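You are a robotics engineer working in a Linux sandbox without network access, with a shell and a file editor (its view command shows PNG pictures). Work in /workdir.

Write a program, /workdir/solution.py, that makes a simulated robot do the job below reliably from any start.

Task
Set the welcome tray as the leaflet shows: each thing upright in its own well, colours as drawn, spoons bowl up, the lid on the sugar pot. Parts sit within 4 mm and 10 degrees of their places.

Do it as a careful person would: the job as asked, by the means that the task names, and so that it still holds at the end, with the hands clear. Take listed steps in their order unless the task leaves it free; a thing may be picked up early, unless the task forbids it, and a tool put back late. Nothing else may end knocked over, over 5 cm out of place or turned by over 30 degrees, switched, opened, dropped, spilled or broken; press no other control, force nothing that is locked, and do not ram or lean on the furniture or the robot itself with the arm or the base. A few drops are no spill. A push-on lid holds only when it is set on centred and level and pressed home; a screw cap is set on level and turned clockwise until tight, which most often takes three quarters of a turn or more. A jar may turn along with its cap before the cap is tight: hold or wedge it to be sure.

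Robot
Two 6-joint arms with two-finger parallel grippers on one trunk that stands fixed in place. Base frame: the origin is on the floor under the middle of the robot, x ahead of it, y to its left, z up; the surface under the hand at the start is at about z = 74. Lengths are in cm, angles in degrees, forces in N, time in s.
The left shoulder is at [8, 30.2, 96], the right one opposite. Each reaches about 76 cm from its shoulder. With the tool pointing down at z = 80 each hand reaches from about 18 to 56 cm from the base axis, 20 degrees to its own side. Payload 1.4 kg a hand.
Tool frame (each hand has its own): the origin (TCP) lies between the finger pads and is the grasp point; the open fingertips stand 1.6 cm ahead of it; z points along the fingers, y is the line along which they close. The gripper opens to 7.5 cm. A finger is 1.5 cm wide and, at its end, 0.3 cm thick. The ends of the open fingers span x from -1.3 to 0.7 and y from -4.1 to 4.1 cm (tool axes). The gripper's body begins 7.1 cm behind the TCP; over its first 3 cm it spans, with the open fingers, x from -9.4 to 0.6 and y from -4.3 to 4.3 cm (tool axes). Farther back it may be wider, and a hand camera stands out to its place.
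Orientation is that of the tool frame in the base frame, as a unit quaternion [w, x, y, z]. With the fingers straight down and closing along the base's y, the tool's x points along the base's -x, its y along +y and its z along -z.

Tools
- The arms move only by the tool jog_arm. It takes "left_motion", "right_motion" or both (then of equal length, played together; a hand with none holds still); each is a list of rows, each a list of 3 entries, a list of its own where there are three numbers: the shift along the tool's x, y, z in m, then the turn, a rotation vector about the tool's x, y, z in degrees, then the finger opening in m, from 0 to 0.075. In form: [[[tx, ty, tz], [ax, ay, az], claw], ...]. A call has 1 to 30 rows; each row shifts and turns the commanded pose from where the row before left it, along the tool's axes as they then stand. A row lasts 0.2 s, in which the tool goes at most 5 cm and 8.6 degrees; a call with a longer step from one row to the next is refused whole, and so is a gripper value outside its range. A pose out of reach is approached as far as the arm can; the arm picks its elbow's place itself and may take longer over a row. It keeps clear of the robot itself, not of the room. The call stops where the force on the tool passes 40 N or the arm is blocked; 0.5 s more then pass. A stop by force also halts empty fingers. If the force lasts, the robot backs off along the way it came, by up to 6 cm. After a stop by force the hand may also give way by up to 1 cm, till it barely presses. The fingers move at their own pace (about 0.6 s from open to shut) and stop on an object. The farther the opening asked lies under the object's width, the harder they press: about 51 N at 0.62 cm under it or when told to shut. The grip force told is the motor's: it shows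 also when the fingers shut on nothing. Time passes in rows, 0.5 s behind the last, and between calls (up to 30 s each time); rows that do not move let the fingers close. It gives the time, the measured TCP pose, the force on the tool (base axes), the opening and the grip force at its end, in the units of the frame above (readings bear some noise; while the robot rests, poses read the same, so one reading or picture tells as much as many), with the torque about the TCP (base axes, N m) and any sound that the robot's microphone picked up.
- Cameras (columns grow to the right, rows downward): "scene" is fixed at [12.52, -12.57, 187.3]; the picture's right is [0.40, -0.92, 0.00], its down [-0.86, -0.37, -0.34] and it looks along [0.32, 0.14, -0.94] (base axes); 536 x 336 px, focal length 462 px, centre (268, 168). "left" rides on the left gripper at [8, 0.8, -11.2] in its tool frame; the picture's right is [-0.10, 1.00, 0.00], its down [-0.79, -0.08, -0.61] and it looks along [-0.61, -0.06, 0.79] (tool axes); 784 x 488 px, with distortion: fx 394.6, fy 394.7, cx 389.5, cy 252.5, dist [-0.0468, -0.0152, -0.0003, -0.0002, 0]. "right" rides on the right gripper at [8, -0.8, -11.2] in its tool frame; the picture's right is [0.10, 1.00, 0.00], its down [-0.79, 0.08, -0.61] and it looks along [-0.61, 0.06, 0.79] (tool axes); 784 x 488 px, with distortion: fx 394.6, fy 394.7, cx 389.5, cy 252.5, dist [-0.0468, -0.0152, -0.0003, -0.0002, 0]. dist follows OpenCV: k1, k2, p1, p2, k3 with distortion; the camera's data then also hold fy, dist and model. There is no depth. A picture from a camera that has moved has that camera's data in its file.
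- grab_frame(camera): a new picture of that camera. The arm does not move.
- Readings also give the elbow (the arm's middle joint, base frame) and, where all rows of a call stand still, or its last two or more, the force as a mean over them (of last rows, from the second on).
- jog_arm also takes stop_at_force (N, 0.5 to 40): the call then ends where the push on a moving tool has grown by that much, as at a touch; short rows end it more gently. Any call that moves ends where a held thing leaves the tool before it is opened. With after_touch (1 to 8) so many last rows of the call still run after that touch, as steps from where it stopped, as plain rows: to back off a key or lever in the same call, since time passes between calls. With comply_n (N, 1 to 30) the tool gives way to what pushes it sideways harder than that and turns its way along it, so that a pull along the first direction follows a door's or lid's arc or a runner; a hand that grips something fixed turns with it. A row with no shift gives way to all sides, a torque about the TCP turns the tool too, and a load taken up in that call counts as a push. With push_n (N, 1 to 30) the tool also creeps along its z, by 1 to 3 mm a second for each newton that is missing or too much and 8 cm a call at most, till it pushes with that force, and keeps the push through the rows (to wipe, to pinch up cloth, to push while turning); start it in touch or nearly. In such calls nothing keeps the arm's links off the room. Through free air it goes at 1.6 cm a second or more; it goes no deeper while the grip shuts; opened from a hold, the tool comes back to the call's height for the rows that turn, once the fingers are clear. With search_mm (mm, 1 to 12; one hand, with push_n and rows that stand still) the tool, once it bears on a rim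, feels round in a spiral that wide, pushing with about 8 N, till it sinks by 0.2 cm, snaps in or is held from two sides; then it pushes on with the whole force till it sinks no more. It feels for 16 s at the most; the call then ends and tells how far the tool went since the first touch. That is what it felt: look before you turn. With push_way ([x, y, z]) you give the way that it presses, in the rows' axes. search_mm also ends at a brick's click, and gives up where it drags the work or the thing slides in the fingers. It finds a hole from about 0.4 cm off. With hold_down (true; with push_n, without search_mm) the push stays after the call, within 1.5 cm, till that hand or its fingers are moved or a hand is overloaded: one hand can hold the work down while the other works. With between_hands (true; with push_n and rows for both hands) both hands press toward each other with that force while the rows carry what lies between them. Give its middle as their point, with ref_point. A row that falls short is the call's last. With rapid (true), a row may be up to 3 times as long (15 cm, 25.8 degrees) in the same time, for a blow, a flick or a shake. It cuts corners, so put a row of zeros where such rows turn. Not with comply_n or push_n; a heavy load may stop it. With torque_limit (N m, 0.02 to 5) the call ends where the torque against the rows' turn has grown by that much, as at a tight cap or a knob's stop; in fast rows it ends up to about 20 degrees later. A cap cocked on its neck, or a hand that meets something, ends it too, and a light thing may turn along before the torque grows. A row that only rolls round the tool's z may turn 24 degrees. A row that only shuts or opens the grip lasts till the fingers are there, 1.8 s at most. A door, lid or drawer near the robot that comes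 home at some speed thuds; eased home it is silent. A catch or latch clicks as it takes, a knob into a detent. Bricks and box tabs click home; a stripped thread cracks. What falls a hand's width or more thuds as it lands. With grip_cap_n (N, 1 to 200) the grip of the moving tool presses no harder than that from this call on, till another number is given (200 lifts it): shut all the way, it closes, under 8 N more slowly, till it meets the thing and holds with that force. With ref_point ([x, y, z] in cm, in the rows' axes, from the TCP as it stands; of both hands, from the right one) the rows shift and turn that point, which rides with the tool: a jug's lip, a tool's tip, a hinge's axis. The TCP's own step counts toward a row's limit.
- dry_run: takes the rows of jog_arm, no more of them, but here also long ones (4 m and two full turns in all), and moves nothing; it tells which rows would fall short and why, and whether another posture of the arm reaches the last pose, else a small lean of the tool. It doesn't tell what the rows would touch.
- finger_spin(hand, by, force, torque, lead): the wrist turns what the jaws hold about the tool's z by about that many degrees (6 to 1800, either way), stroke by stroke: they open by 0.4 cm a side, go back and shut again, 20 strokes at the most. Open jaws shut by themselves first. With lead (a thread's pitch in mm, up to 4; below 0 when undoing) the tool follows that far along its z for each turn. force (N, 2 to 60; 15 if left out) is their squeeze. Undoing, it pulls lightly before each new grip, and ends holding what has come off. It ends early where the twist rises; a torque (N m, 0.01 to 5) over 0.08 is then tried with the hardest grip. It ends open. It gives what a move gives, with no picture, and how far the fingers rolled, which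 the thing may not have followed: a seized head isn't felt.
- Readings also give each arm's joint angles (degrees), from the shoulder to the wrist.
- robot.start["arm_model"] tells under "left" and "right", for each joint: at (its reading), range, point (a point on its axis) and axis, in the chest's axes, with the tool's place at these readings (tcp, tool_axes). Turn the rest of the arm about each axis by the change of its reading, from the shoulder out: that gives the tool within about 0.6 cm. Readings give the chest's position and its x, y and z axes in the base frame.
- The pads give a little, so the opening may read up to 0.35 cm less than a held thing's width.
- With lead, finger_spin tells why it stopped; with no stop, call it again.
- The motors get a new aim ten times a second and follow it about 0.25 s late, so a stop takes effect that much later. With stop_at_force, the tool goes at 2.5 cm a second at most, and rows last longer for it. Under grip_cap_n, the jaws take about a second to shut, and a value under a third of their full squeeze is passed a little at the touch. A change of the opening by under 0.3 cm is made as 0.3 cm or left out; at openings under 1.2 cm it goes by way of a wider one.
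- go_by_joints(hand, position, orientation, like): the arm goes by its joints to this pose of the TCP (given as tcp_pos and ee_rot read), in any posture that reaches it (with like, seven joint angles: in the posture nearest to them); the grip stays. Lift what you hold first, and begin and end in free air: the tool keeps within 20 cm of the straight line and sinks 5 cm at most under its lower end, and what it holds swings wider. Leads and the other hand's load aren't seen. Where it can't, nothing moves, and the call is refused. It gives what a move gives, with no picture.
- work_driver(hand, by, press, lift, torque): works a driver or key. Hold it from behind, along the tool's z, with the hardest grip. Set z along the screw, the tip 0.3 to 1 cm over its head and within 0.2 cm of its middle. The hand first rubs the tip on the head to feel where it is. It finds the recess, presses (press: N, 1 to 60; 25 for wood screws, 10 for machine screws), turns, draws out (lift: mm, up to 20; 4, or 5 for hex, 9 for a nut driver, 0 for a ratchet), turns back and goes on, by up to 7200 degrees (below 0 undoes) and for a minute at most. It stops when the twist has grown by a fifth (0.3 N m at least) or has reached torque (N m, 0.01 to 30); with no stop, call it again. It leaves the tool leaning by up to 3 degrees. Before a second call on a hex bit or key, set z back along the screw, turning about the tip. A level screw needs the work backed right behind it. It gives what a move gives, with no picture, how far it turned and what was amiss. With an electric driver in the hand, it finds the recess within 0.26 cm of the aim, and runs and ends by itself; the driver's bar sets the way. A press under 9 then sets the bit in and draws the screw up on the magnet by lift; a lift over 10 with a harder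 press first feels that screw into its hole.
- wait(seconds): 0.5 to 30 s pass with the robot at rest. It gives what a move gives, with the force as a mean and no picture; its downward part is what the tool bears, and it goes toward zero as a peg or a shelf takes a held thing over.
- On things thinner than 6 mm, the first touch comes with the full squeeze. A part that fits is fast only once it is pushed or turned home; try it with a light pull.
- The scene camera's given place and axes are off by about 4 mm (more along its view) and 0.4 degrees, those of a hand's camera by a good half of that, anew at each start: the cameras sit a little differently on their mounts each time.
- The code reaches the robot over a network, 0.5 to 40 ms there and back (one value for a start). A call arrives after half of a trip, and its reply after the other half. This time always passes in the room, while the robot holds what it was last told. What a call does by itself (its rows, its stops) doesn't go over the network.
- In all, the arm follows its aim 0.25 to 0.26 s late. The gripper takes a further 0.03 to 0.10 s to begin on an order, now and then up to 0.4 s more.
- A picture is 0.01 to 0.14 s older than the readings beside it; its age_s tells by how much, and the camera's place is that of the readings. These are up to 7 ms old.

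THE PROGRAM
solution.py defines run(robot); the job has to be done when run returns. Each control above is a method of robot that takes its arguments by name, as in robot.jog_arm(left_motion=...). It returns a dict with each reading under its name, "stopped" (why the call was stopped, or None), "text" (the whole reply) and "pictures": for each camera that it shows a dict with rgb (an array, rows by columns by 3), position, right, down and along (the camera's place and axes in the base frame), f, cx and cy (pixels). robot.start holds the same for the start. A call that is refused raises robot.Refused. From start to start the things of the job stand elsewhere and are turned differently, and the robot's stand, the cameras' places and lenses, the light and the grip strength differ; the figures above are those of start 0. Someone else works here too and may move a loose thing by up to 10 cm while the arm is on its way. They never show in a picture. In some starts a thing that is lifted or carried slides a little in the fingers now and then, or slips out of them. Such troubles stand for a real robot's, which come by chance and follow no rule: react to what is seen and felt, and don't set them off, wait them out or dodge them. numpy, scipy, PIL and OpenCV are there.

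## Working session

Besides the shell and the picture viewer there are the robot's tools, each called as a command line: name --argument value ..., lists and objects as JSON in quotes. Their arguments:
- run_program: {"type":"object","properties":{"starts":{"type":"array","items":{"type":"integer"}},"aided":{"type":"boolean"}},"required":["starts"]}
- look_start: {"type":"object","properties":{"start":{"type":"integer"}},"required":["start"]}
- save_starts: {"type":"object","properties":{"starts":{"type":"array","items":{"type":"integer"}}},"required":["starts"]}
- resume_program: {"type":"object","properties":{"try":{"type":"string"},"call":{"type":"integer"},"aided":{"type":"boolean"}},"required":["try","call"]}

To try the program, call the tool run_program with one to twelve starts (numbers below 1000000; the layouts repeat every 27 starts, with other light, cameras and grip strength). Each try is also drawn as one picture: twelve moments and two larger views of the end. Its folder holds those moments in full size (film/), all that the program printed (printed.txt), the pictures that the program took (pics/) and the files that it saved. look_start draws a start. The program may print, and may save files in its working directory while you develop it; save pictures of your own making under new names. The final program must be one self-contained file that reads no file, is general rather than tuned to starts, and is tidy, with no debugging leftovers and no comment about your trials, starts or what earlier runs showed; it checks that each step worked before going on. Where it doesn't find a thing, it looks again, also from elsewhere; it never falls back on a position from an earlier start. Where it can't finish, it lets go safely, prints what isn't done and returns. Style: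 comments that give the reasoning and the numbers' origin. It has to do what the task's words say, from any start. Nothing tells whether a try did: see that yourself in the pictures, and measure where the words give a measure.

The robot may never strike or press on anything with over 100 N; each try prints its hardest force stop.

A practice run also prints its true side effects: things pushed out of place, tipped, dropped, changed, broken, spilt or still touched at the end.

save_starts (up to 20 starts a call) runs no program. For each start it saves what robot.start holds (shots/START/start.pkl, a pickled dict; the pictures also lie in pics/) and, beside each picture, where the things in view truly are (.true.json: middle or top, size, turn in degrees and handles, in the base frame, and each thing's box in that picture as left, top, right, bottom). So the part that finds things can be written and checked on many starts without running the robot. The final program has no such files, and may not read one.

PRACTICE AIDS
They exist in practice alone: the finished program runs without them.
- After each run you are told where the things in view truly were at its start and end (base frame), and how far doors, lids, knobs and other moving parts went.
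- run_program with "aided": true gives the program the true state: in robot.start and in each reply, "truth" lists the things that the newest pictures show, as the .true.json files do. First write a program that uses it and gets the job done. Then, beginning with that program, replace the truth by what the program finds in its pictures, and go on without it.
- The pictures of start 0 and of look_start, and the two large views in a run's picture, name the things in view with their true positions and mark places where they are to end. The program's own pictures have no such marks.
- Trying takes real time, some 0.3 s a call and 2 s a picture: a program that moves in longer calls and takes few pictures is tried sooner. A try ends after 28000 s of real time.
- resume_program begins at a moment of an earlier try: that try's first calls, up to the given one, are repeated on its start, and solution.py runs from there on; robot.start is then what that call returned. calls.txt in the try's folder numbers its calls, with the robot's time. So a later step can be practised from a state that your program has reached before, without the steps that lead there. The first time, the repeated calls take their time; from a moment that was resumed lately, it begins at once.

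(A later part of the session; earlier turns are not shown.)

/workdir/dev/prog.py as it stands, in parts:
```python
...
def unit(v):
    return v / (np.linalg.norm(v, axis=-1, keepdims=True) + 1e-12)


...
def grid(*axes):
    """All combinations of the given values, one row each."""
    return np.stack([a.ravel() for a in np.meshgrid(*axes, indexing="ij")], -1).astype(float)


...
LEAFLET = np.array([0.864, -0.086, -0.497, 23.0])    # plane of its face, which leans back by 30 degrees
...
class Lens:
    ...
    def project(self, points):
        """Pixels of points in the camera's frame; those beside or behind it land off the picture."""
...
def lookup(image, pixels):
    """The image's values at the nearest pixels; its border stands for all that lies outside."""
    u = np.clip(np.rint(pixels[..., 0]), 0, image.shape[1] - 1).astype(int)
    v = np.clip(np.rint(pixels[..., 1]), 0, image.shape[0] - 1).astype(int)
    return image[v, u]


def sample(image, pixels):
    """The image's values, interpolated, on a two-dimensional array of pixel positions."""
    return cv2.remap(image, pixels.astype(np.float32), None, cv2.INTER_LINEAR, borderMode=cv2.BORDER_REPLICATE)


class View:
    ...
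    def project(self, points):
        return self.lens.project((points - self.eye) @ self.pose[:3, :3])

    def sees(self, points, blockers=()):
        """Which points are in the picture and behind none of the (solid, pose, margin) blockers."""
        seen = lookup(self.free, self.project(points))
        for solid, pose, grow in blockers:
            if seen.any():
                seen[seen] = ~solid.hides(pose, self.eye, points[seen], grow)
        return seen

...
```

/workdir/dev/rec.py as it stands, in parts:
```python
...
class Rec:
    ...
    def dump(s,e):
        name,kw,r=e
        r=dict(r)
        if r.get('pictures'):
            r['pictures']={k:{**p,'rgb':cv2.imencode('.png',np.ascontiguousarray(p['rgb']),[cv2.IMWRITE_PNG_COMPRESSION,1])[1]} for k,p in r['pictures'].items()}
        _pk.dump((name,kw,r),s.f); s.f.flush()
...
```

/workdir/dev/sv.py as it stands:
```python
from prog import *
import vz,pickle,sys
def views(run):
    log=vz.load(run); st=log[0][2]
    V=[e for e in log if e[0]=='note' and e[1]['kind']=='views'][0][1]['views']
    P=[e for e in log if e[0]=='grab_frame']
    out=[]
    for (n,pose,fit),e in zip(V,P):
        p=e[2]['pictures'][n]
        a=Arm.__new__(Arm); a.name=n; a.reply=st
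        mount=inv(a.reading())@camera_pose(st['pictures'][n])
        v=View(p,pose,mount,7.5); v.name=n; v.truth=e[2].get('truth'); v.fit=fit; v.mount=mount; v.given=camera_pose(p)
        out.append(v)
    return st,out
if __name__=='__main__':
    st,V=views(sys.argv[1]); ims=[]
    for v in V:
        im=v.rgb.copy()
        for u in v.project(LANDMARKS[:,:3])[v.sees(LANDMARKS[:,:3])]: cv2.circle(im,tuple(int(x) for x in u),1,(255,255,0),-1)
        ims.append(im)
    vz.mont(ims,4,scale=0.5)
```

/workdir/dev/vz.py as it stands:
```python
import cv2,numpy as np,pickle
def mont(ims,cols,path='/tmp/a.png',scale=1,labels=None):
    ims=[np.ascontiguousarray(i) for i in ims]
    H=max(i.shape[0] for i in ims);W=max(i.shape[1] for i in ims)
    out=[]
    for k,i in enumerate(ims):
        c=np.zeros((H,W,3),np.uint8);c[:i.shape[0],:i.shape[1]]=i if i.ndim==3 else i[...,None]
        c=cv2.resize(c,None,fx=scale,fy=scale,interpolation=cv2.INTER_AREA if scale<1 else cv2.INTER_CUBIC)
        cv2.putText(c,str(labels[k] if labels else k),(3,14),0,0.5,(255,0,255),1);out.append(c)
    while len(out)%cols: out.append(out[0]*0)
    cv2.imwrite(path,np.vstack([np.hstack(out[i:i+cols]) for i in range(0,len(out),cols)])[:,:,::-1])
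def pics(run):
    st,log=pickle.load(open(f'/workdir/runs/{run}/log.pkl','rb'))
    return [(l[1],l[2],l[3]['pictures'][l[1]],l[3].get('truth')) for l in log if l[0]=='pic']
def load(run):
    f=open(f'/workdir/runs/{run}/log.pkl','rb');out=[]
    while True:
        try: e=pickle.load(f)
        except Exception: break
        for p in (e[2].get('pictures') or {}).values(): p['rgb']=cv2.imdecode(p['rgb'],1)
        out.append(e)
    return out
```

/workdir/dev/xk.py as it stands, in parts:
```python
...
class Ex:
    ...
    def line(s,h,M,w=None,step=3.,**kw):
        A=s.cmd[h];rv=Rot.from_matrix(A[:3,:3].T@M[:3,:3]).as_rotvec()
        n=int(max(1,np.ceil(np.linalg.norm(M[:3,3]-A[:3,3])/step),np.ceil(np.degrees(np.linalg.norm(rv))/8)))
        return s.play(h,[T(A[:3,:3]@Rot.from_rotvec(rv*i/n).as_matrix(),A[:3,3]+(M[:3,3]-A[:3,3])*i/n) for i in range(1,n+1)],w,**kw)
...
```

View /tmp/a.png

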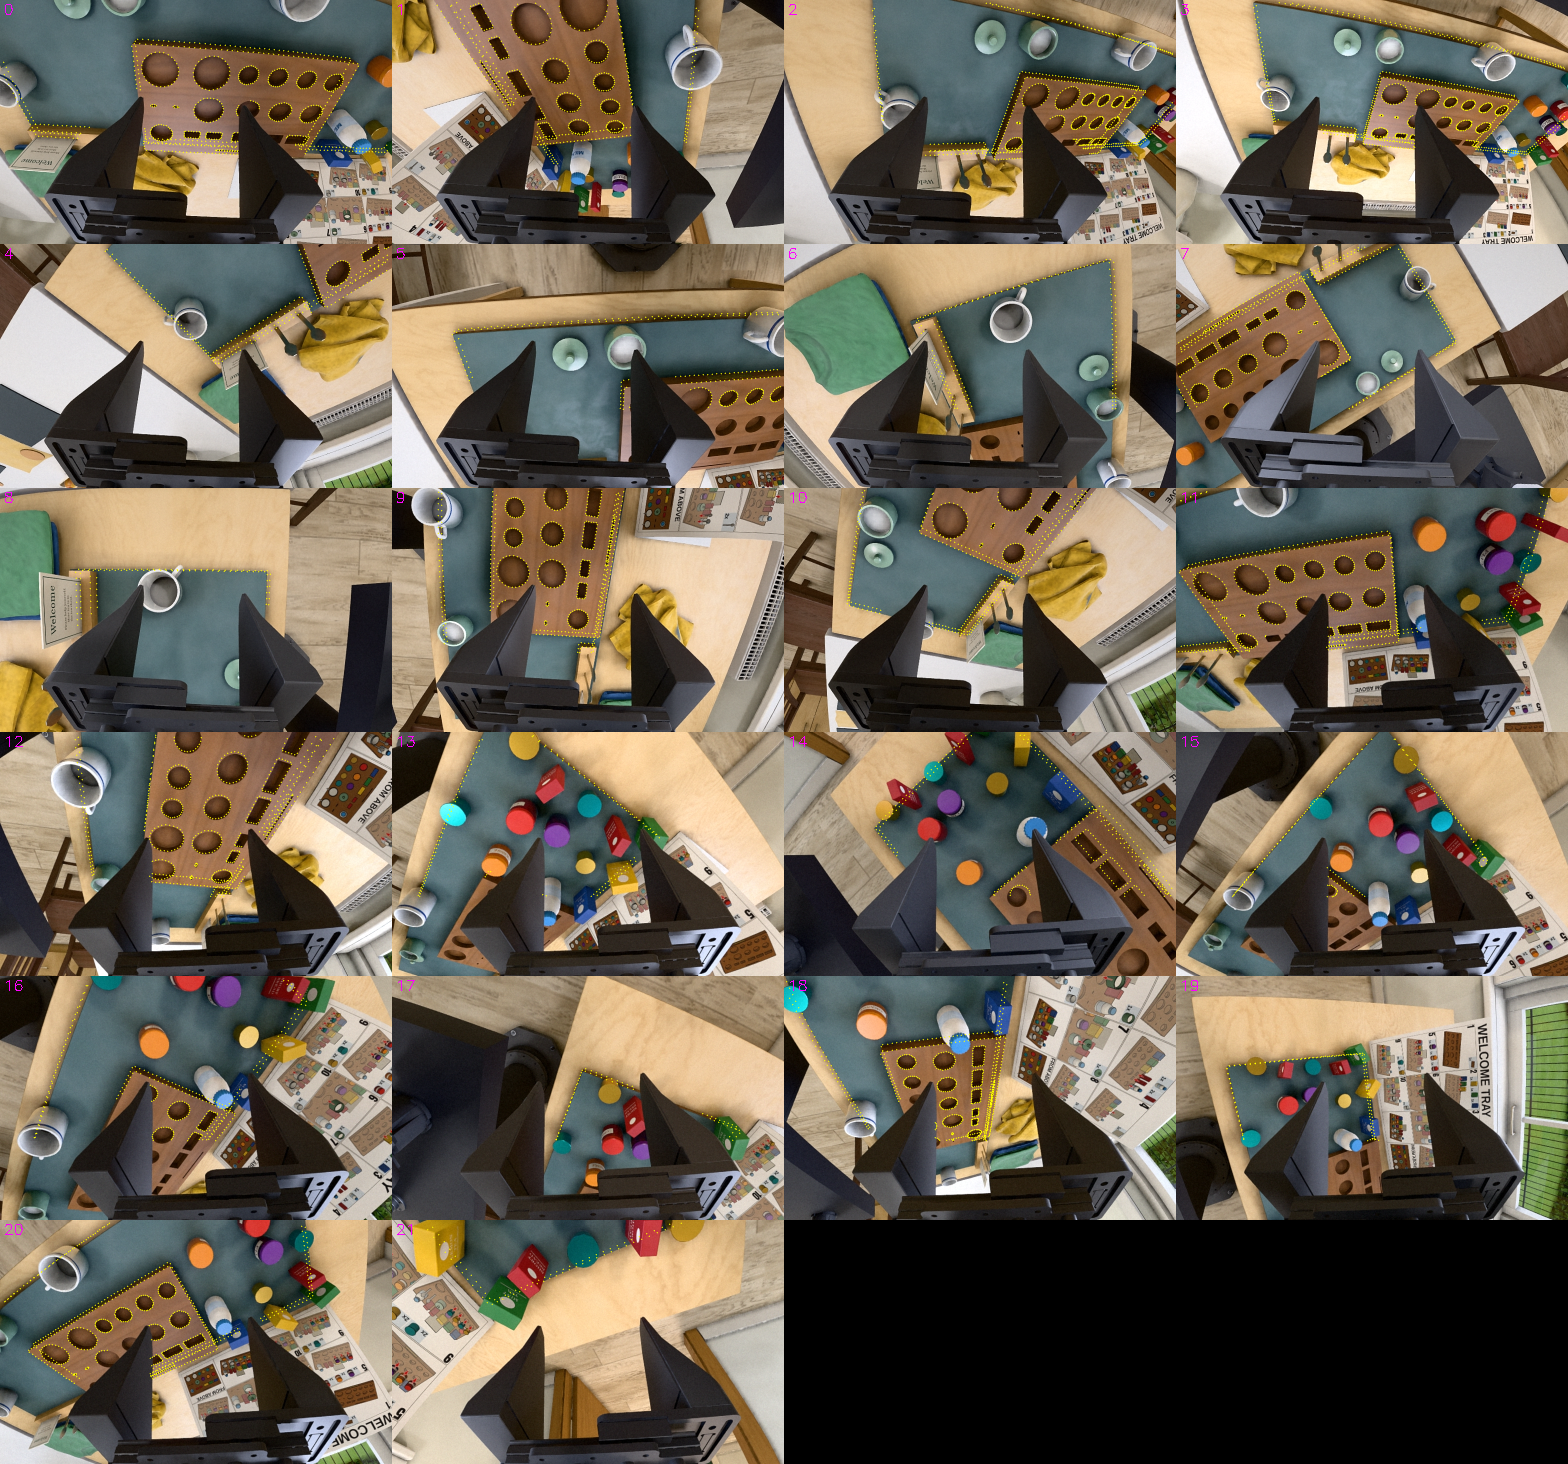

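run_program --starts '[1,3,4,6,7,9,12,13,15,16,17,19]' --aided true

```text
start 1: the program ran to its end; ended at 65 s after 72 calls; force stops 0; side effects: none; picture: runs/011_start1/film.png
truly, at the start (base frame, cm): blue tea carton middle [56.5, 5.9, 78.4], turned -90.0 degrees; green tea carton middle [54.9, 24.9, 78.4], turned -165.0 degrees; yellow tea carton middle [55.3, 17.9, 78.4], turned 12.0 degrees; shortbread packet middle [45.3, 30.6, 74.8], turned 4.0 degrees; shortbread packet middle [31.5, 14.8, 79.0], turned 18.0 degrees; small milk bottle middle [50.9, 7.1, 79.8], turned -143.0 degrees; mini red jam jar middle [44.8, 13.8, 77.4], turned 73.0 degrees; mini orange jam jar middle [28.2, 1.6, 77.4], turned 162.0 degrees; mini purple jam jar middle [40.0, 21.5, 77.4], turned -90.0 degrees; gold coffee capsule middle [32.9, 21.3, 76.7], turned -116.0 degrees; teal coffee capsule middle [30.5, 8.1, 76.7], turned 65.0 degrees; gold coffee capsule middle [24.6, -4.7, 75.5], turned 89.0 degrees; teal coffee capsule middle [28.4, -15.0, 76.7], turned 80.0 degrees; blue rimmed cup middle [30.8, -47.1, 78.1], turned 176.0 degrees; coffee spoon middle [57.4, -40.2, 80.9], turned -90.0 degrees; blue rimmed cup middle [35.9, -56.2, 78.1], turned 147.0 degrees
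truly, at the end (base frame, cm): blue tea carton middle [56.5, 5.9, 78.4], turned -90.0 degrees; green tea carton middle [54.9, 24.9, 78.4], turned -165.0 degrees; yellow tea carton middle [55.3, 17.9, 78.4], turned 12.0 degrees; shortbread packet middle [45.3, 30.6, 74.8], turned 4.0 degrees; shortbread packet middle [31.5, 14.8, 79.0], turned 18.0 degrees; small milk bottle middle [50.9, 7.1, 79.8], turned -143.0 degrees; mini red jam jar middle [44.8, 13.8, 77.4], turned 73.0 degrees; mini orange jam jar middle [28.2, 1.6, 77.4], turned 162.0 degrees; mini purple jam jar middle [40.0, 21.5, 77.4], turned -90.0 degrees; gold coffee capsule middle [32.9, 21.3, 76.7], turned -116.0 degrees; teal coffee capsule middle [30.5, 8.1, 76.7], turned 65.0 degrees; gold coffee capsule middle [24.6, -4.7, 75.5], turned 89.0 degrees; teal coffee capsule middle [28.4, -15.0, 76.7], turned 80.0 degrees; blue rimmed cup middle [30.8, -47.1, 78.1], turned 176.0 degrees; coffee spoon middle [57.4, -40.2, 80.9], turned -90.0 degrees; blue rimmed cup middle [35.9, -56.2, 78.1], turned 147.0 degrees
need 0.07252074544121911 0.017326732673267328 22 cpu 6.632844919

start 3: the program ran to its end; ended at 63 s after 72 calls; force stops 0; side effects: none; picture: runs/011_start3/film.png
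truly, at the start (base frame, cm): blue tea carton middle [51.5, 20.9, 78.4], turned -90.0 degrees; green tea carton middle [52.6, 47.0, 76.3], turned 177.0 degrees; yellow tea carton middle [51.8, 27.7, 78.4], turned 108.0 degrees; shortbread packet middle [40.8, 37.6, 79.0], turned 20.0 degrees; shortbread packet middle [23.7, 46.5, 74.8], turned 4.0 degrees; small milk bottle middle [41.9, 19.4, 79.8], turned -170.0 degrees; mini red jam jar middle [46.4, 30.5, 77.4], turned -104.0 degrees; mini orange jam jar middle [32.7, 27.8, 77.4], turned -116.0 degrees; mini purple jam jar middle [27.3, 8.5, 77.4], turned 118.0 degrees; gold coffee capsule middle [28.6, 33.9, 76.7], turned 175.0 degrees; teal coffee capsule middle [23.1, 2.3, 76.7], turned 78.0 degrees; gold coffee capsule middle [34.9, 36.1, 76.7], turned 145.0 degrees; teal coffee capsule middle [26.4, 25.8, 76.7], turned 107.0 degrees; blue rimmed cup middle [23.0, -6.6, 78.1], turned 172.0 degrees; coffee spoon middle [52.4, -25.2, 80.9], turned -90.0 degrees; blue rimmed cup middle [23.4, -41.3, 78.1], turned 71.0 degrees
truly, at the end (base frame, cm): blue tea carton middle [51.5, 20.9, 78.4], turned -90.0 degrees; green tea carton middle [52.6, 47.0, 76.3], turned 177.0 degrees; yellow tea carton middle [51.8, 27.7, 78.4], turned 108.0 degrees; shortbread packet middle [40.8, 37.6, 79.0], turned 20.0 degrees; shortbread packet middle [23.7, 46.5, 74.8], turned 4.0 degrees; small milk bottle middle [41.9, 19.4, 79.8], turned -170.0 degrees; mini red jam jar middle [46.4, 30.5, 77.4], turned -104.0 degrees; mini orange jam jar middle [32.7, 27.8, 77.4], turned -116.0 degrees; mini purple jam jar middle [27.3, 8.5, 77.4], turned 118.0 degrees; gold coffee capsule middle [28.6, 33.9, 76.7], turned 175.0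 degrees; teal coffee capsule middle [23.1, 2.3, 76.7], turned 78.0 degrees; gold coffee capsule middle [34.9, 36.1, 76.7], turned 145.0 degrees; teal coffee capsule middle [26.4, 25.8, 76.7], turned 107.0 degrees; blue rimmed cup middle [23.0, -6.6, 78.1], turned 172.0 degrees; coffee spoon middle [52.4, -25.2, 80.9], turned -90.0 degrees; blue rimmed cup middle [23.4, -41.3, 78.1], turned 71.0 degrees
need 0.06534851782984778 0.007425742574257425 22 cpu 6.896020319

start 4: the program ran to its end; ended at 67 s after 72 calls; force stops 0; side effects: none; picture: runs/011_start4/film.png
truly, at the start (base frame, cm): blue tea carton middle [53.1, 19.5, 78.4], turned -10.0 degrees; green tea carton middle [51.5, 36.5, 78.4], turned -90.0 degrees; yellow tea carton middle [49.6, 26.2, 78.4], turned -168.0 degrees; shortbread packet middle [32.0, 46.6, 74.8], turned 153.0 degrees; shortbread packet middle [42.0, 29.7, 79.0], turned 165.0 degrees; small milk bottle middle [43.5, 22.0, 79.8], turned -90.0 degrees; mini red jam jar middle [28.0, 34.6, 77.4], turned -113.0 degrees; mini orange jam jar middle [37.1, 21.2, 77.4], turned 141.0 degrees; mini purple jam jar middle [35.0, 36.5, 77.4], turned -90.0 degrees; gold coffee capsule middle [43.3, 44.6, 75.6], turned -179.0 degrees; teal coffee capsule middle [23.9, 22.5, 76.7], turned 5.0 degrees; gold coffee capsule middle [44.5, 34.5, 76.7], turned -4.0 degrees; teal coffee capsule middle [26.2, 4.3, 76.7], turned -10.0 degrees; blue rimmed cup middle [40.3, -47.6, 77.5], turned -154.0 degrees; coffee spoon middle [52.4, -25.2, 80.9], turned -90.0 degrees; blue rimmed cup middle [22.1, -43.0, 78.1], turned 141.0 degrees
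truly, at the end (base frame, cm): blue tea carton middle [53.1, 19.5, 78.4], turned -10.0 degrees; green tea carton middle [51.5, 36.5, 78.4], turned -90.0 degrees; yellow tea carton middle [49.6, 26.2, 78.4], turned -168.0 degrees; shortbread packet middle [32.0, 46.6, 74.8], turned 153.0 degrees; shortbread packet middle [42.0, 29.7, 79.0], turned 165.0 degrees; small milk bottle middle [43.5, 22.0, 79.8], turned -90.0 degrees; mini red jam jar middle [28.0, 34.6, 77.4], turned -113.0 degrees; mini orange jam jar middle [37.1, 21.2, 77.4], turned 141.0 degrees; mini purple jam jar middle [35.0, 36.5, 77.4], turned -90.0 degrees; gold coffee capsule middle [43.3, 44.6, 75.6], turned -179.0 degrees; teal coffee capsule middle [23.9, 22.5, 76.7], turned 5.0 degrees; gold coffee capsule middle [44.5, 34.5, 76.7], turned -4.0 degrees; teal coffee capsule middle [26.2, 4.3, 76.7], turned -10.0 degrees; blue rimmed cup middle [40.3, -47.6, 77.5], turned -154.0 degrees; coffee spoon middle [52.4, -25.2, 80.9], turned -90.0 degrees; blue rimmed cup middle [22.1, -43.0, 78.1], turned 141.0 degrees
need 0.04795914156660082 0.009900990099009901 22 cpu 6.714058395

start 6: the program ran to its end; ended at 65 s after 72 calls; force stops 0; side effects: none; picture: runs/011_start6/film.png
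truly, at the start (base frame, cm): blue tea carton middle [61.5, 18.8, 78.4], turned 20.0 degrees; green tea carton middle [59.2, 40.1, 78.4], turned -135.0 degrees; yellow tea carton middle [61.5, 28.7, 78.4], turned -90.0 degrees; shortbread packet middle [36.1, 25.5, 79.0], turned 28.0 degrees; shortbread packet middle [52.2, 40.3, 79.0], turned -21.0 degrees; small milk bottle middle [55.1, 21.1, 79.8], turned -89.0 degrees; mini red jam jar middle [55.3, 29.2, 77.4], turned 54.0 degrees; mini orange jam jar middle [32.8, 33.1, 77.4], turned -103.0 degrees; mini purple jam jar middle [45.0, 23.1, 77.4], turned 101.0 degrees; gold coffee capsule middle [28.9, 40.3, 75.5], turned 78.0 degrees; teal coffee capsule middle [45.6, 29.4, 76.7], turned 93.0 degrees; gold coffee capsule middle [35.6, 2.2, 76.7], turned 19.0 degrees; teal coffee capsule middle [29.8, 16.1, 75.5], turned -96.0 degrees; blue rimmed cup middle [32.9, -22.6, 78.1], turned -74.0 degrees; coffee spoon middle [62.4, -25.2, 80.9], turned -90.0 degrees; blue rimmed cup middle [34.0, -32.4, 78.1], turned 2.0 degrees
truly, at the end (base frame, cm): blue tea carton middle [61.5, 18.8, 78.4], turned 20.0 degrees; green tea carton middle [59.2, 40.1, 78.4], turned -135.0 degrees; yellow tea carton middle [61.5, 28.7, 78.4], turned -90.0 degrees; shortbread packet middle [36.1, 25.5, 79.0], turned 28.0 degrees; shortbread packet middle [52.2, 40.3, 79.0], turned -21.0 degrees; small milk bottle middle [55.1, 21.1, 79.8], turned -89.0 degrees; mini red jam jar middle [55.3, 29.2, 77.4], turned 54.0 degrees; mini orange jam jar middle [32.8, 33.1, 77.4], turned -103.0 degrees; mini purple jam jar middle [45.0, 23.1, 77.4], turned 101.0 degrees; gold coffee capsule middle [28.9, 40.3, 75.5], turned 78.0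 degrees; teal coffee capsule middle [45.6, 29.4, 76.7], turned 93.0 degrees; gold coffee capsule middle [35.6, 2.2, 76.7], turned 19.0 degrees; teal coffee capsule middle [29.8, 16.1, 75.5], turned -96.0 degrees; blue rimmed cup middle [32.9, -22.6, 78.1], turned -74.0 degrees; coffee spoon middle [62.4, -25.2, 80.9], turned -90.0 degrees; blue rimmed cup middle [34.0, -32.4, 78.1], turned 2.0 degrees
need 0.04502553216620377 0.0024752475247524753 22 cpu 6.386013743

start 7: the program ran to its end; ended at 66 s after 72 calls; force stops 0; side effects: none; picture: runs/011_start7/film.png
truly, at the start (base frame, cm): blue tea carton middle [52.8, 27.4, 78.4], turned -59.0 degrees; green tea carton middle [43.6, 25.1, 78.4], turned -61.0 degrees; yellow tea carton middle [51.6, 20.8, 78.4], turned 179.0 degrees; shortbread packet middle [45.9, 35.4, 79.0], turned 34.0 degrees; shortbread packet middle [35.2, 42.1, 74.8], turned -169.0 degrees; small milk bottle middle [45.1, 15.2, 79.8], turned 38.0 degrees; mini red jam jar middle [26.9, -0.6, 77.4], turned -137.0 degrees; mini orange jam jar middle [37.2, 18.1, 77.4], turned -88.0 degrees; mini purple jam jar middle [37.6, 26.7, 77.4], turned -29.0 degrees; gold coffee capsule middle [29.6, 30.1, 76.7], turned 171.0 degrees; teal coffee capsule middle [18.8, 27.3, 75.5], turned -78.0 degrees; gold coffee capsule middle [26.2, 39.0, 75.6], turned 180.0 degrees; teal coffee capsule middle [30.0, 23.7, 76.7], turned 95.0 degrees; blue rimmed cup middle [25.8, -15.4, 78.1], turned 169.0 degrees; coffee spoon middle [52.4, -30.2, 80.9], turned -90.0 degrees; blue rimmed cup middle [23.4, -45.4, 78.1], turned 123.0 degrees
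truly, at the end (base frame, cm): blue tea carton middle [52.8, 27.4, 78.4], turned -59.0 degrees; green tea carton middle [43.6, 25.1, 78.4], turned -61.0 degrees; yellow tea carton middle [51.6, 20.8, 78.4], turned 179.0 degrees; shortbread packet middle [45.9, 35.4, 79.0], turned 34.0 degrees; shortbread packet middle [35.2, 42.1, 74.8], turned -169.0 degrees; small milk bottle middle [45.1, 15.2, 79.8], turned 38.0 degrees; mini red jam jar middle [26.9, -0.6, 77.4], turned -137.0 degrees; mini orange jam jar middle [37.2, 18.1, 77.4], turned -88.0 degrees; mini purple jam jar middle [37.6, 26.7, 77.4], turned -29.0 degrees; gold coffee capsule middle [29.6, 30.1, 76.7], turned 171.0 degrees; teal coffee capsule middle [18.8, 27.3, 75.5], turned -78.0 degrees; gold coffee capsule middle [26.2, 39.0, 75.6], turned 180.0 degrees; teal coffee capsule middle [30.0, 23.7, 76.7], turned 95.0 degrees; blue rimmed cup middle [25.8, -15.4, 78.1], turned 169.0 degrees; coffee spoon middle [52.4, -30.2, 80.9], turned -90.0 degrees; blue rimmed cup middle [23.4, -45.4, 78.1], turned 123.0 degrees
need 0.05802552860068371 0.017326732673267328 22 cpu 6.878030038

start 9: the program ran to its end; ended at 66 s after 72 calls; force stops 0; side effects: none; picture: runs/011_start9/film.png
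truly, at the start (base frame, cm): blue tea carton middle [62.8, 16.2, 78.4], turned 75.0 degrees; green tea carton middle [62.1, 30.4, 78.4], turned 45.0 degrees; yellow tea carton middle [62.2, 24.1, 78.4], turned 114.0 degrees; shortbread packet middle [46.1, 35.8, 74.8], turned -2.0 degrees; shortbread packet middle [39.8, 23.6, 79.0], turned 114.0 degrees; small milk bottle middle [56.1, 10.1, 79.8], turned 7.0 degrees; mini red jam jar middle [52.2, 19.0, 77.4], turned -82.0 degrees; mini orange jam jar middle [53.5, 26.6, 77.4], turned 64.0 degrees; mini purple jam jar middle [38.9, 17.3, 77.4], turned 84.0 degrees; gold coffee capsule middle [34.2, 27.7, 76.7], turned 112.0 degrees; teal coffee capsule middle [33.7, -2.9, 76.7], turned -47.0 degrees; gold coffee capsule middle [37.8, 4.8, 76.7], turned 44.0 degrees; teal coffee capsule middle [36.5, 11.6, 76.7], turned -90.0 degrees; blue rimmed cup middle [36.6, -42.0, 78.1], turned -57.0 degrees; coffee spoon middle [62.4, -35.2, 80.9], turned -90.0 degrees; blue rimmed cup middle [48.7, -54.1, 78.1], turned 87.0 degrees
truly, at the end (base frame, cm): blue tea carton middle [62.8, 16.2, 78.4], turned 75.0 degrees; green tea carton middle [62.1, 30.4, 78.4], turned 45.0 degrees; yellow tea carton middle [62.2, 24.1, 78.4], turned 114.0 degrees; shortbread packet middle [46.1, 35.8, 74.8], turned -2.0 degrees; shortbread packet middle [39.8, 23.6, 79.0], turned 114.0 degrees; small milk bottle middle [56.1, 10.1, 79.8], turned 7.0 degrees; mini red jam jar middle [52.2, 19.0, 77.4], turned -82.0 degrees; mini orange jam jar middle [53.5, 26.6, 77.4], turned 64.0 degrees; mini purple jam jar middle [38.9, 17.3, 77.4], turned 84.0 degrees; gold coffee capsule middle [34.2, 27.7, 76.7], turned 112.0 degrees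; teal coffee capsule middle [33.7, -2.9, 76.7], turned -47.0 degrees; gold coffee capsule middle [37.8, 4.8, 76.7], turned 44.0 degrees; teal coffee capsule middle [36.5, 11.6, 76.7], turned -90.0 degrees; blue rimmed cup middle [36.6, -42.0, 78.1], turned -57.0 degrees; coffee spoon middle [62.4, -35.2, 80.9], turned -90.0 degrees; blue rimmed cup middle [48.7, -54.1, 78.1], turned 87.0 degrees
need 0.0740258668291417 0.019801980198019802 22 cpu 5.58187763

start 12: the program ran to its end; ended at 61 s after 72 calls; force stops 0; side effects: none; picture: runs/011_start12/film.png
truly, at the start (base frame, cm): blue tea carton middle [51.5, 0.9, 78.4], turned -90.0 degrees; green tea carton middle [54.8, 18.0, 78.4], turned 96.0 degrees; yellow tea carton middle [53.6, 12.5, 78.4], turned -166.0 degrees; shortbread packet middle [45.8, 20.4, 79.0], turned -95.0 degrees; shortbread packet middle [27.9, 12.2, 79.0], turned 114.0 degrees; small milk bottle middle [45.4, 0.9, 79.8], turned 0.0 degrees; mini red jam jar middle [35.7, 12.6, 77.4], turned -163.0 degrees; mini orange jam jar middle [33.2, 6.1, 77.4], turned -54.0 degrees; mini purple jam jar middle [31.6, 24.8, 76.0], turned 4.0 degrees; gold coffee capsule middle [22.7, 14.7, 76.7], turned 129.0 degrees; teal coffee capsule middle [19.2, -8.5, 75.5], turned 107.0 degrees; gold coffee capsule middle [31.7, -0.8, 76.7], turned -78.0 degrees; teal coffee capsule middle [25.1, 0.5, 76.7], turned -105.0 degrees; blue rimmed cup middle [21.7, -18.3, 78.0], turned -5.0 degrees; coffee spoon middle [52.4, -45.2, 80.9], turned -90.0 degrees; blue rimmed cup middle [36.1, -68.1, 77.3], turned -62.0 degrees
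truly, at the end (base frame, cm): blue tea carton middle [51.5, 0.9, 78.4], turned -90.0 degrees; green tea carton middle [54.8, 18.0, 78.4], turned 96.0 degrees; yellow tea carton middle [53.6, 12.5, 78.4], turned -166.0 degrees; shortbread packet middle [45.8, 20.4, 79.0], turned -95.0 degrees; shortbread packet middle [27.9, 12.2, 79.0], turned 114.0 degrees; small milk bottle middle [45.4, 0.9, 79.8], turned 0.0 degrees; mini red jam jar middle [35.7, 12.6, 77.4], turned -163.0 degrees; mini orange jam jar middle [33.2, 6.1, 77.4], turned -54.0 degrees; mini purple jam jar middle [31.6, 24.8, 76.0], turned 4.0 degrees; gold coffee capsule middle [22.7, 14.7, 76.7], turned 129.0 degrees; teal coffee capsule middle [19.2, -8.5, 75.5], turned 107.0 degrees; gold coffee capsule middle [31.7, -0.8, 76.7], turned -78.0 degrees; teal coffee capsule middle [25.1, 0.5, 76.7], turned -105.0 degrees; blue rimmed cup middle [21.7, -18.3, 78.0], turned -5.0 degrees; coffee spoon middle [52.4, -45.2, 80.9], turned -90.0 degrees; blue rimmed cup middle [36.1, -68.1, 77.3], turned -62.0 degrees
need 0.05707062515025561 0.01485148514851485 22 cpu 6.188907136

start 13: the program ran to its end; ended at 76 s after 72 calls; force stops 0; side effects: none; picture: runs/011_start13/film.png
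truly, at the start (base frame, cm): blue tea carton middle [51.5, 15.9, 78.4], turned -90.0 degrees; green tea carton middle [49.4, 32.8, 78.4], turned -16.0 degrees; yellow tea carton middle [53.2, 23.5, 78.4], turned 1.0 degrees; shortbread packet middle [25.6, 41.5, 75.5], turned 178.0 degrees; shortbread packet middle [28.5, -1.6, 79.0], turned -38.0 degrees; small milk bottle middle [43.5, 17.0, 79.8], turned -90.0 degrees; mini red jam jar middle [37.8, 25.3, 77.4], turned -96.0 degrees; mini orange jam jar middle [30.9, 23.1, 77.4], turned -97.0 degrees; mini purple jam jar middle [36.2, 32.5, 77.4], turned 50.0 degrees; gold coffee capsule middle [26.5, 31.0, 76.7], turned -90.0 degrees; teal coffee capsule middle [45.1, 23.5, 76.7], turned 32.0 degrees; gold coffee capsule middle [19.6, 25.4, 75.5], turned 79.0 degrees; teal coffee capsule middle [27.9, 11.8, 76.7], turned 116.0 degrees; blue rimmed cup middle [29.6, -37.6, 78.1], turned 79.0 degrees; coffee spoon middle [52.4, -30.2, 80.9], turned -90.0 degrees; blue rimmed cup middle [27.3, -13.9, 78.1], turned -98.0 degrees
truly, at the end (base frame, cm): blue tea carton middle [51.5, 15.9, 78.4], turned -90.0 degrees; green tea carton middle [49.4, 32.8, 78.4], turned -16.0 degrees; yellow tea carton middle [53.2, 23.5, 78.4], turned 1.0 degrees; shortbread packet middle [25.6, 41.5, 75.5], turned 178.0 degrees; shortbread packet middle [28.5, -1.6, 79.0], turned -38.0 degrees; small milk bottle middle [43.5, 17.0, 79.8], turned -90.0 degrees; mini red jam jar middle [37.8, 25.3, 77.4], turned -96.0 degrees; mini orange jam jar middle [30.9, 23.1, 77.4], turned -97.0 degrees; mini purple jam jar middle [36.2, 32.5, 77.4], turned 50.0 degrees; gold coffee capsule middle [26.5, 31.0, 76.7], turned -90.0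 degrees; teal coffee capsule middle [45.1, 23.5, 76.7], turned 32.0 degrees; gold coffee capsule middle [19.6, 25.4, 75.5], turned 79.0 degrees; teal coffee capsule middle [27.9, 11.8, 76.7], turned 116.0 degrees; blue rimmed cup middle [29.6, -37.6, 78.1], turned 79.0 degrees; coffee spoon middle [52.4, -30.2, 80.9], turned -90.0 degrees; blue rimmed cup middle [27.3, -13.9, 78.1], turned -98.0 degrees
need 0.04132455049431474 0.0049504950495049506 22 cpu 6.831755221

start 15: the program ran to its end; ended at 60 s after 72 calls; force stops 0; side effects: none; picture: runs/011_start15/film.png
truly, at the start (base frame, cm): blue tea carton middle [51.5, 15.9, 78.4], turned -90.0 degrees; green tea carton middle [56.2, 40.7, 75.1], turned 173.0 degrees; yellow tea carton middle [51.5, 23.7, 78.4], turned -90.0 degrees; shortbread packet middle [31.2, 31.3, 79.0], turned -5.0 degrees; shortbread packet middle [32.2, 23.5, 79.0], turned 72.0 degrees; small milk bottle middle [43.5, 17.0, 79.8], turned -90.0 degrees; mini red jam jar middle [26.9, 2.5, 77.4], turned -107.0 degrees; mini orange jam jar middle [25.8, 24.8, 77.4], turned -72.0 degrees; mini purple jam jar middle [33.1, 14.7, 77.4], turned -165.0 degrees; gold coffee capsule middle [37.6, 34.8, 76.7], turned 143.0 degrees; teal coffee capsule middle [22.8, 8.8, 76.7], turned 15.0 degrees; gold coffee capsule middle [46.5, 24.7, 76.7], turned -34.0 degrees; teal coffee capsule middle [26.5, 16.6, 76.7], turned -90.0 degrees; blue rimmed cup middle [20.3, -13.2, 77.5], turned -120.0 degrees; coffee spoon middle [52.4, -30.2, 80.9], turned -90.0 degrees; blue rimmed cup middle [27.2, -46.4, 78.1], turned 133.0 degrees
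truly, at the end (base frame, cm): blue tea carton middle [51.5, 15.9, 78.4], turned -90.0 degrees; green tea carton middle [56.2, 40.7, 75.1], turned 173.0 degrees; yellow tea carton middle [51.5, 23.7, 78.4], turned -90.0 degrees; shortbread packet middle [31.2, 31.3, 79.0], turned -5.0 degrees; shortbread packet middle [32.2, 23.5, 79.0], turned 72.0 degrees; small milk bottle middle [43.5, 17.0, 79.8], turned -90.0 degrees; mini red jam jar middle [26.9, 2.5, 77.4], turned -107.0 degrees; mini orange jam jar middle [25.8, 24.8, 77.4], turned -72.0 degrees; mini purple jam jar middle [33.1, 14.7, 77.4], turned -165.0 degrees; gold coffee capsule middle [37.6, 34.8, 76.7], turned 143.0 degrees; teal coffee capsule middle [22.8, 8.8, 76.7], turned 15.0 degrees; gold coffee capsule middle [46.5, 24.7, 76.7], turned -34.0 degrees; teal coffee capsule middle [26.5, 16.6, 76.7], turned -90.0 degrees; blue rimmed cup middle [20.3, -13.2, 77.5], turned -120.0 degrees; coffee spoon middle [52.4, -30.2, 80.9], turned -90.0 degrees; blue rimmed cup middle [27.2, -46.4, 78.1], turned 133.0 degrees
need 0.057660030810509175 0.01485148514851485 22 cpu 6.542806414

start 16: the program ran to its end; ended at 63 s after 72 calls; force stops 0; side effects: none; picture: runs/011_start16/film.png
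truly, at the start (base frame, cm): blue tea carton middle [51.5, 0.9, 78.4], turned -90.0 degrees; green tea carton middle [38.4, 2.9, 78.4], turned 102.0 degrees; yellow tea carton middle [51.5, 8.7, 78.4], turned -90.0 degrees; shortbread packet middle [39.9, 26.3, 74.8], turned 3.0 degrees; shortbread packet middle [23.5, -14.6, 79.0], turned -30.0 degrees; small milk bottle middle [43.5, 2.0, 79.8], turned -90.0 degrees; mini red jam jar middle [37.4, 10.6, 77.4], turned 7.0 degrees; mini orange jam jar middle [29.7, 0.5, 77.4], turned 30.0 degrees; mini purple jam jar middle [46.9, 24.7, 76.0], turned -177.0 degrees; gold coffee capsule middle [27.0, 18.9, 76.7], turned 19.0 degrees; teal coffee capsule middle [24.5, -9.2, 76.7], turned -30.0 degrees; gold coffee capsule middle [22.8, 10.7, 76.7], turned 11.0 degrees; teal coffee capsule middle [43.7, 9.8, 76.7], turned 2.0 degrees; blue rimmed cup middle [25.6, -45.9, 78.1], turned 108.0 degrees; coffee spoon middle [52.4, -45.2, 80.9], turned -90.0 degrees; blue rimmed cup middle [38.5, -47.8, 78.1], turned -12.0 degrees
truly, at the end (base frame, cm): blue tea carton middle [51.5, 0.9, 78.4], turned -90.0 degrees; green tea carton middle [38.4, 2.9, 78.4], turned 102.0 degrees; yellow tea carton middle [51.5, 8.7, 78.4], turned -90.0 degrees; shortbread packet middle [39.9, 26.3, 74.8], turned 3.0 degrees; shortbread packet middle [23.5, -14.6, 79.0], turned -30.0 degrees; small milk bottle middle [43.5, 2.0, 79.8], turned -90.0 degrees; mini red jam jar middle [37.4, 10.6, 77.4], turned 7.0 degrees; mini orange jam jar middle [29.7, 0.5, 77.4], turned 30.0 degrees; mini purple jam jar middle [46.9, 24.7, 76.0], turned -177.0 degrees; gold coffee capsule middle [27.0, 18.9, 76.7], turned 19.0 degrees; teal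 coffee capsule middle [24.5, -9.2, 76.7], turned -30.0 degrees; gold coffee capsule middle [22.8, 10.7, 76.7], turned 11.0 degrees; teal coffee capsule middle [43.7, 9.8, 76.7], turned 2.0 degrees; blue rimmed cup middle [25.6, -45.9, 78.1], turned 108.0 degrees; coffee spoon middle [52.4, -45.2, 80.9], turned -90.0 degrees; blue rimmed cup middle [38.5, -47.8, 78.1], turned -12.0 degrees
need 0.06935922065398549 0.024752475247524754 22 cpu 5.870031206

start 17: the program ran to its end; ended at 68 s after 72 calls; force stops 0; side effects: none; picture: runs/011_start17/film.png
truly, at the start (base frame, cm): blue tea carton middle [60.1, 15.0, 78.4], turned 81.0 degrees; green tea carton middle [57.5, 35.1, 78.4], turned 94.0 degrees; yellow tea carton middle [58.4, 28.3, 78.4], turned 151.0 degrees; shortbread packet middle [53.5, 31.0, 79.0], turned -90.0 degrees; shortbread packet middle [50.1, 25.5, 79.0], turned -136.0 degrees; small milk bottle middle [51.4, 15.6, 79.8], turned 124.0 degrees; mini red jam jar middle [63.1, 40.1, 76.0], turned 0.0 degrees; mini orange jam jar middle [39.5, 16.9, 77.4], turned -5.0 degrees; mini purple jam jar middle [46.7, 31.2, 77.4], turned -61.0 degrees; gold coffee capsule middle [41.5, 24.4, 76.7], turned -85.0 degrees; teal coffee capsule middle [29.5, 0.8, 75.5], turned 76.0 degrees; gold coffee capsule middle [35.6, 7.9, 76.7], turned -37.0 degrees; teal coffee capsule middle [35.5, -13.7, 76.7], turned 10.0 degrees; blue rimmed cup middle [31.4, -30.2, 77.9], turned 59.0 degrees; coffee spoon middle [62.4, -30.2, 80.9], turned -90.0 degrees; blue rimmed cup middle [36.3, -44.4, 78.1], turned 93.0 degrees
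truly, at the end (base frame, cm): blue tea carton middle [60.1, 15.0, 78.4], turned 81.0 degrees; green tea carton middle [57.5, 35.1, 78.4], turned 94.0 degrees; yellow tea carton middle [58.4, 28.3, 78.4], turned 151.0 degrees; shortbread packet middle [53.5, 31.0, 79.0], turned -90.0 degrees; shortbread packet middle [50.1, 25.5, 79.0], turned -136.0 degrees; small milk bottle middle [51.4, 15.6, 79.8], turned 124.0 degrees; mini red jam jar middle [63.1, 40.1, 76.0], turned 0.0 degrees; mini orange jam jar middle [39.5, 16.9, 77.4], turned -5.0 degrees; mini purple jam jar middle [46.7, 31.2, 77.4], turned -61.0 degrees; gold coffee capsule middle [41.5, 24.4, 76.7], turned -85.0 degrees; teal coffee capsule middle [29.5, 0.8, 75.5], turned 76.0 degrees; gold coffee capsule middle [35.6, 7.9, 76.7], turned -37.0 degrees; teal coffee capsule middle [35.5, -13.7, 76.7], turned 10.0 degrees; blue rimmed cup middle [31.4, -30.2, 77.9], turned 59.0 degrees; coffee spoon middle [62.4, -30.2, 80.9], turned -90.0 degrees; blue rimmed cup middle [36.3, -44.4, 78.1], turned 93.0 degrees
need 0.06166080358038826 0.009900990099009901 22 cpu 6.168593988

start 19: the program ran to its end; ended at 62 s after 72 calls; force stops 0; side effects: none; picture: runs/011_start19/film.png
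truly, at the start (base frame, cm): blue tea carton middle [50.1, 6.5, 78.4], turned -11.0 degrees; green tea carton middle [46.0, 30.7, 75.1], turned 15.0 degrees; yellow tea carton middle [48.1, 17.2, 78.4], turned 42.0 degrees; shortbread packet middle [53.6, 24.0, 79.0], turned 89.0 degrees; shortbread packet middle [24.6, 17.4, 79.0], turned 87.0 degrees; small milk bottle middle [40.4, 4.8, 79.8], turned -39.0 degrees; mini red jam jar middle [35.0, 14.0, 77.4], turned -90.0 degrees; mini orange jam jar middle [30.7, 7.9, 77.4], turned 26.0 degrees; mini purple jam jar middle [32.5, 21.2, 77.4], turned 108.0 degrees; gold coffee capsule middle [26.1, 24.8, 76.7], turned 5.0 degrees; teal coffee capsule middle [23.0, -14.9, 76.7], turned 178.0 degrees; gold coffee capsule middle [19.0, 8.3, 75.5], turned -86.0 degrees; teal coffee capsule middle [23.4, -2.8, 76.7], turned -108.0 degrees; blue rimmed cup middle [25.2, -58.1, 78.1], turned 30.0 degrees; coffee spoon middle [52.4, -40.2, 80.9], turned -90.0 degrees; blue rimmed cup middle [20.8, -26.0, 77.6], turned 95.0 degrees
truly, at the end (base frame, cm): blue tea carton middle [50.1, 6.5, 78.4], turned -11.0 degrees; green tea carton middle [46.0, 30.7, 75.1], turned 15.0 degrees; yellow tea carton middle [48.1, 17.2, 78.4], turned 42.0 degrees; shortbread packet middle [53.6, 24.0, 79.0], turned 89.0 degrees; shortbread packet middle [24.6, 17.4, 79.0], turned 87.0 degrees; small milk bottle middle [40.4, 4.8, 79.8], turned -39.0 degrees; mini red jam jar middle [35.0, 14.0, 77.4], turned -90.0 degrees; mini orange jam jar middle [30.7, 7.9, 77.4], turned 26.0 degrees; mini purple jam jar middle [32.5, 21.2, 77.4], turned 108.0 degrees; gold coffee capsule middle [26.1, 24.8, 76.7], turned 5.0 degrees; teal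 coffee capsule middle [23.0, -14.9, 76.7], turned 178.0 degrees; gold coffee capsule middle [19.0, 8.3, 75.5], turned -86.0 degrees; teal coffee capsule middle [23.4, -2.8, 76.7], turned -108.0 degrees; blue rimmed cup middle [25.2, -58.1, 78.1], turned 30.0 degrees; coffee spoon middle [52.4, -40.2, 80.9], turned -90.0 degrees; blue rimmed cup middle [20.8, -26.0, 77.6], turned 95.0 degrees
need 0.07475434154735992 0.01485148514851485 22 cpu 6.219994021
```

```bash
ls /workdir/runs
```

```text
002_start1
004_start0
005_start11
005_start2
006_start2
007_start2
008_start0
009_start0
010_start0
011_start1
011_start12
011_start13
011_start15
011_start16
011_start17
011_start19
011_start3
011_start4
011_start6
011_start7
011_start9
```

```bash
cd /workdir/dev; cat > mk.py <<'EOF'
from sv import *
import glob,os,json
def origin_of(things):
    sp=[t for t in things if t['name']=='coffee spoon']
    s=max(sp,key=lambda t:t['centre'][1])
    return np.array([round((s['centre'][0]-2.4)/5)*5+2.4-9.55,round((s['centre'][1]+.2)/5)*5-.2+23.0,0])
def merge(lists):
    out=[]
    for l in lists:
        for t in l or []:
            if not any(o['name']==t['name'] and np.linalg.norm(np.subtract(o['centre'],t['centre']))<1 for o in out): out.append(t)
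    return out
if __name__=='__main__':
  for r in sys.argv[1:]:
    r=os.path.basename(r); st,V=views(r); s=int(r.split('start')[1])
    T=merge([st['truth']]+[v.truth for v in V]); o=origin_of(T)
    for t in T: t['p']=np.array(t['centre'])-o
    pickle.dump(dict(V=V,T=T,o=o,start=st),open(f'/workdir/data/{s}.pkl','wb'))
    print(s,len(T),o[:2],'rejected',[(k,v.fit[0],round(v.fit[1],2)) for k,v in enumerate(V) if v.fit[1]<=.5 or v.fit[0]<=20],'maxstep',np.round(max(np.linalg.norm(v.fit[3][:3]) for k,v in enumerate(V) if k%11>1),2))
EOF
mkdir -p ../data; OMP_NUM_THREADS=1 python mk.py ../runs/010* ../runs/011*; python - <<'EOF'
import sys;sys.path.insert(0,'/workdir/dev')
from sv import *
ims=[]
for s in [0,1,3,4,6,7,9,12,13,15,16,17,19]:
    D=pickle.load(open(f'/workdir/data/{s}.pkl','rb'))
    n=LEAFLET[:3];u=unit(np.cross(Z,n));up=np.cross(n,u)
    p0=np.array([0,0,74.]);p0[0]=-(LEAFLET[3]+n[2]*74)/n[0]
    P=p0+np.arange(0,20,.05)[None,::-1,None]*u+np.arange(0,14,.05)[::-1,None,None]*up*np.sign(up[2])
    best=max(D['V'],key=lambda v:v.sees(P[::10,::10].reshape(-1,3)).mean()**4/np.linalg.norm(v.eye-P.mean((0,1))))
    ims.append(sample(best.rgb,best.project(P)))
vz.mont(ims,5,scale=.7)
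EOF
```

```text
0 16 [47.85 -2.2 ] rejected [(14, np.int64(82), np.float64(0.41)), (21, np.int64(14), np.float64(0.34))] maxstep 0.49
1 16 [ 47.85 -17.2 ] rejected [(18, np.int64(26), np.float64(0.5))] maxstep 0.45
12 19 [ 42.85 -22.2 ] rejected [(16, np.int64(29), np.float64(0.47)), (19, np.int64(8), np.float64(0.19))] maxstep 0.59
13 16 [42.85 -7.2 ] rejected [(19, np.int64(11), np.float64(0.2))] maxstep 0.48
15 16 [42.85 -7.2 ] rejected [(8, np.int64(30), np.float64(0.38)), (13, np.int64(34), np.float64(0.46)), (15, np.int64(16), np.float64(0.21)), (18, np.int64(7), np.float64(0.14)), (20, np.int64(35), np.float64(0.36))] maxstep 0.61
16 16 [ 42.85 -22.2 ] rejected [] maxstep 0.6
17 16 [52.85 -7.2 ] rejected [(17, np.int64(55), np.float64(0.29)), (20, np.int64(1), np.float64(0.05))] maxstep 0.32
19 17 [ 42.85 -17.2 ] rejected [(4, np.int64(43), np.float64(0.46)), (21, np.int64(17), np.float64(0.77))] maxstep 0.3
3 16 [42.85 -2.2 ] rejected [(4, np.int64(29), np.float64(0.48)), (9, np.int64(10), np.float64(0.67))] maxstep 0.42
4 16 [42.85 -2.2 ] rejected [] maxstep 0.5
6 17 [52.85 -2.2 ] rejected [(14, np.int64(22), np.float64(0.39)), (17, np.int64(15), np.float64(0.3)), (19, np.int64(13), np.float64(0.16))] maxstep 0.3
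7 17 [42.85 -7.2 ] rejected [(19, np.int64(10), np.float64(0.12))] maxstep 0.43
9 16 [ 52.85 -12.2 ] rejected [(18, np.int64(14), np.float64(0.78)), (21, np.int64(9), np.float64(0.16))] maxstep 0.28
```

View /tmp/a.png

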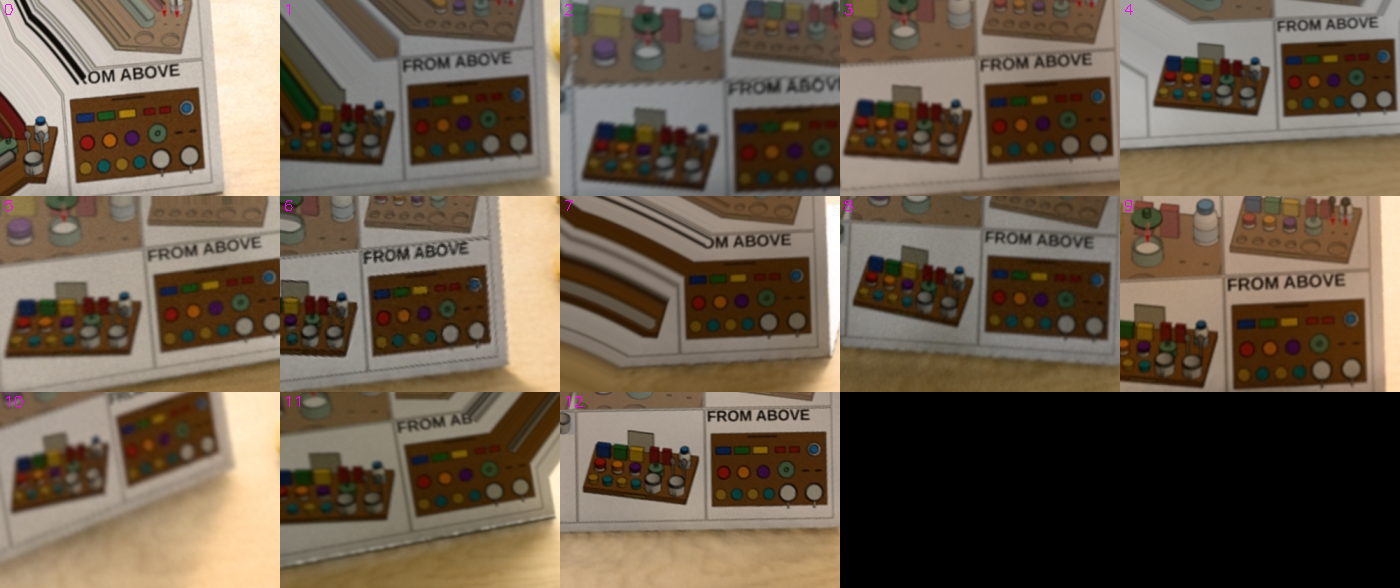

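```bash
cd /workdir/dev; cat > ortho.py <<'EOF'
from sv import *
def ortho(V,z,xs,ys):
    P=grid(xs,ys,[z]).reshape(len(xs),len(ys),3);acc=[]
    for v in V:
        u=v.project(P);c=sample(v.rgb,u).astype(np.float32);c[~lookup(v.free,u)|(np.linalg.norm(P-v.eye,axis=-1)>55)]=np.nan;acc.append(c)
    import warnings;warnings.simplefilter('ignore')
    return np.nan_to_num(np.nanmedian(acc,0)).astype(np.uint8)
if __name__=='__main__':
    ims=[];S=[0,1,3,4,6,7,9,12,13,15,16,17,19]
    for s in S:
        D=pickle.load(open(f'/workdir/data/{s}.pkl','rb'))
        im=ortho(D['V'],74.3,np.arange(26,-30,-.25),np.arange(60,-60,-.25))
        cv2.line(im,(240-4*45,int(4*(26-15.95-4.5))),(240,int(4*(26-15.95))),(255,0,0),1)
        ims.append(im)
    vz.mont(ims,3,labels=S)
EOF
python ortho.py
```

```text
(no output)
```

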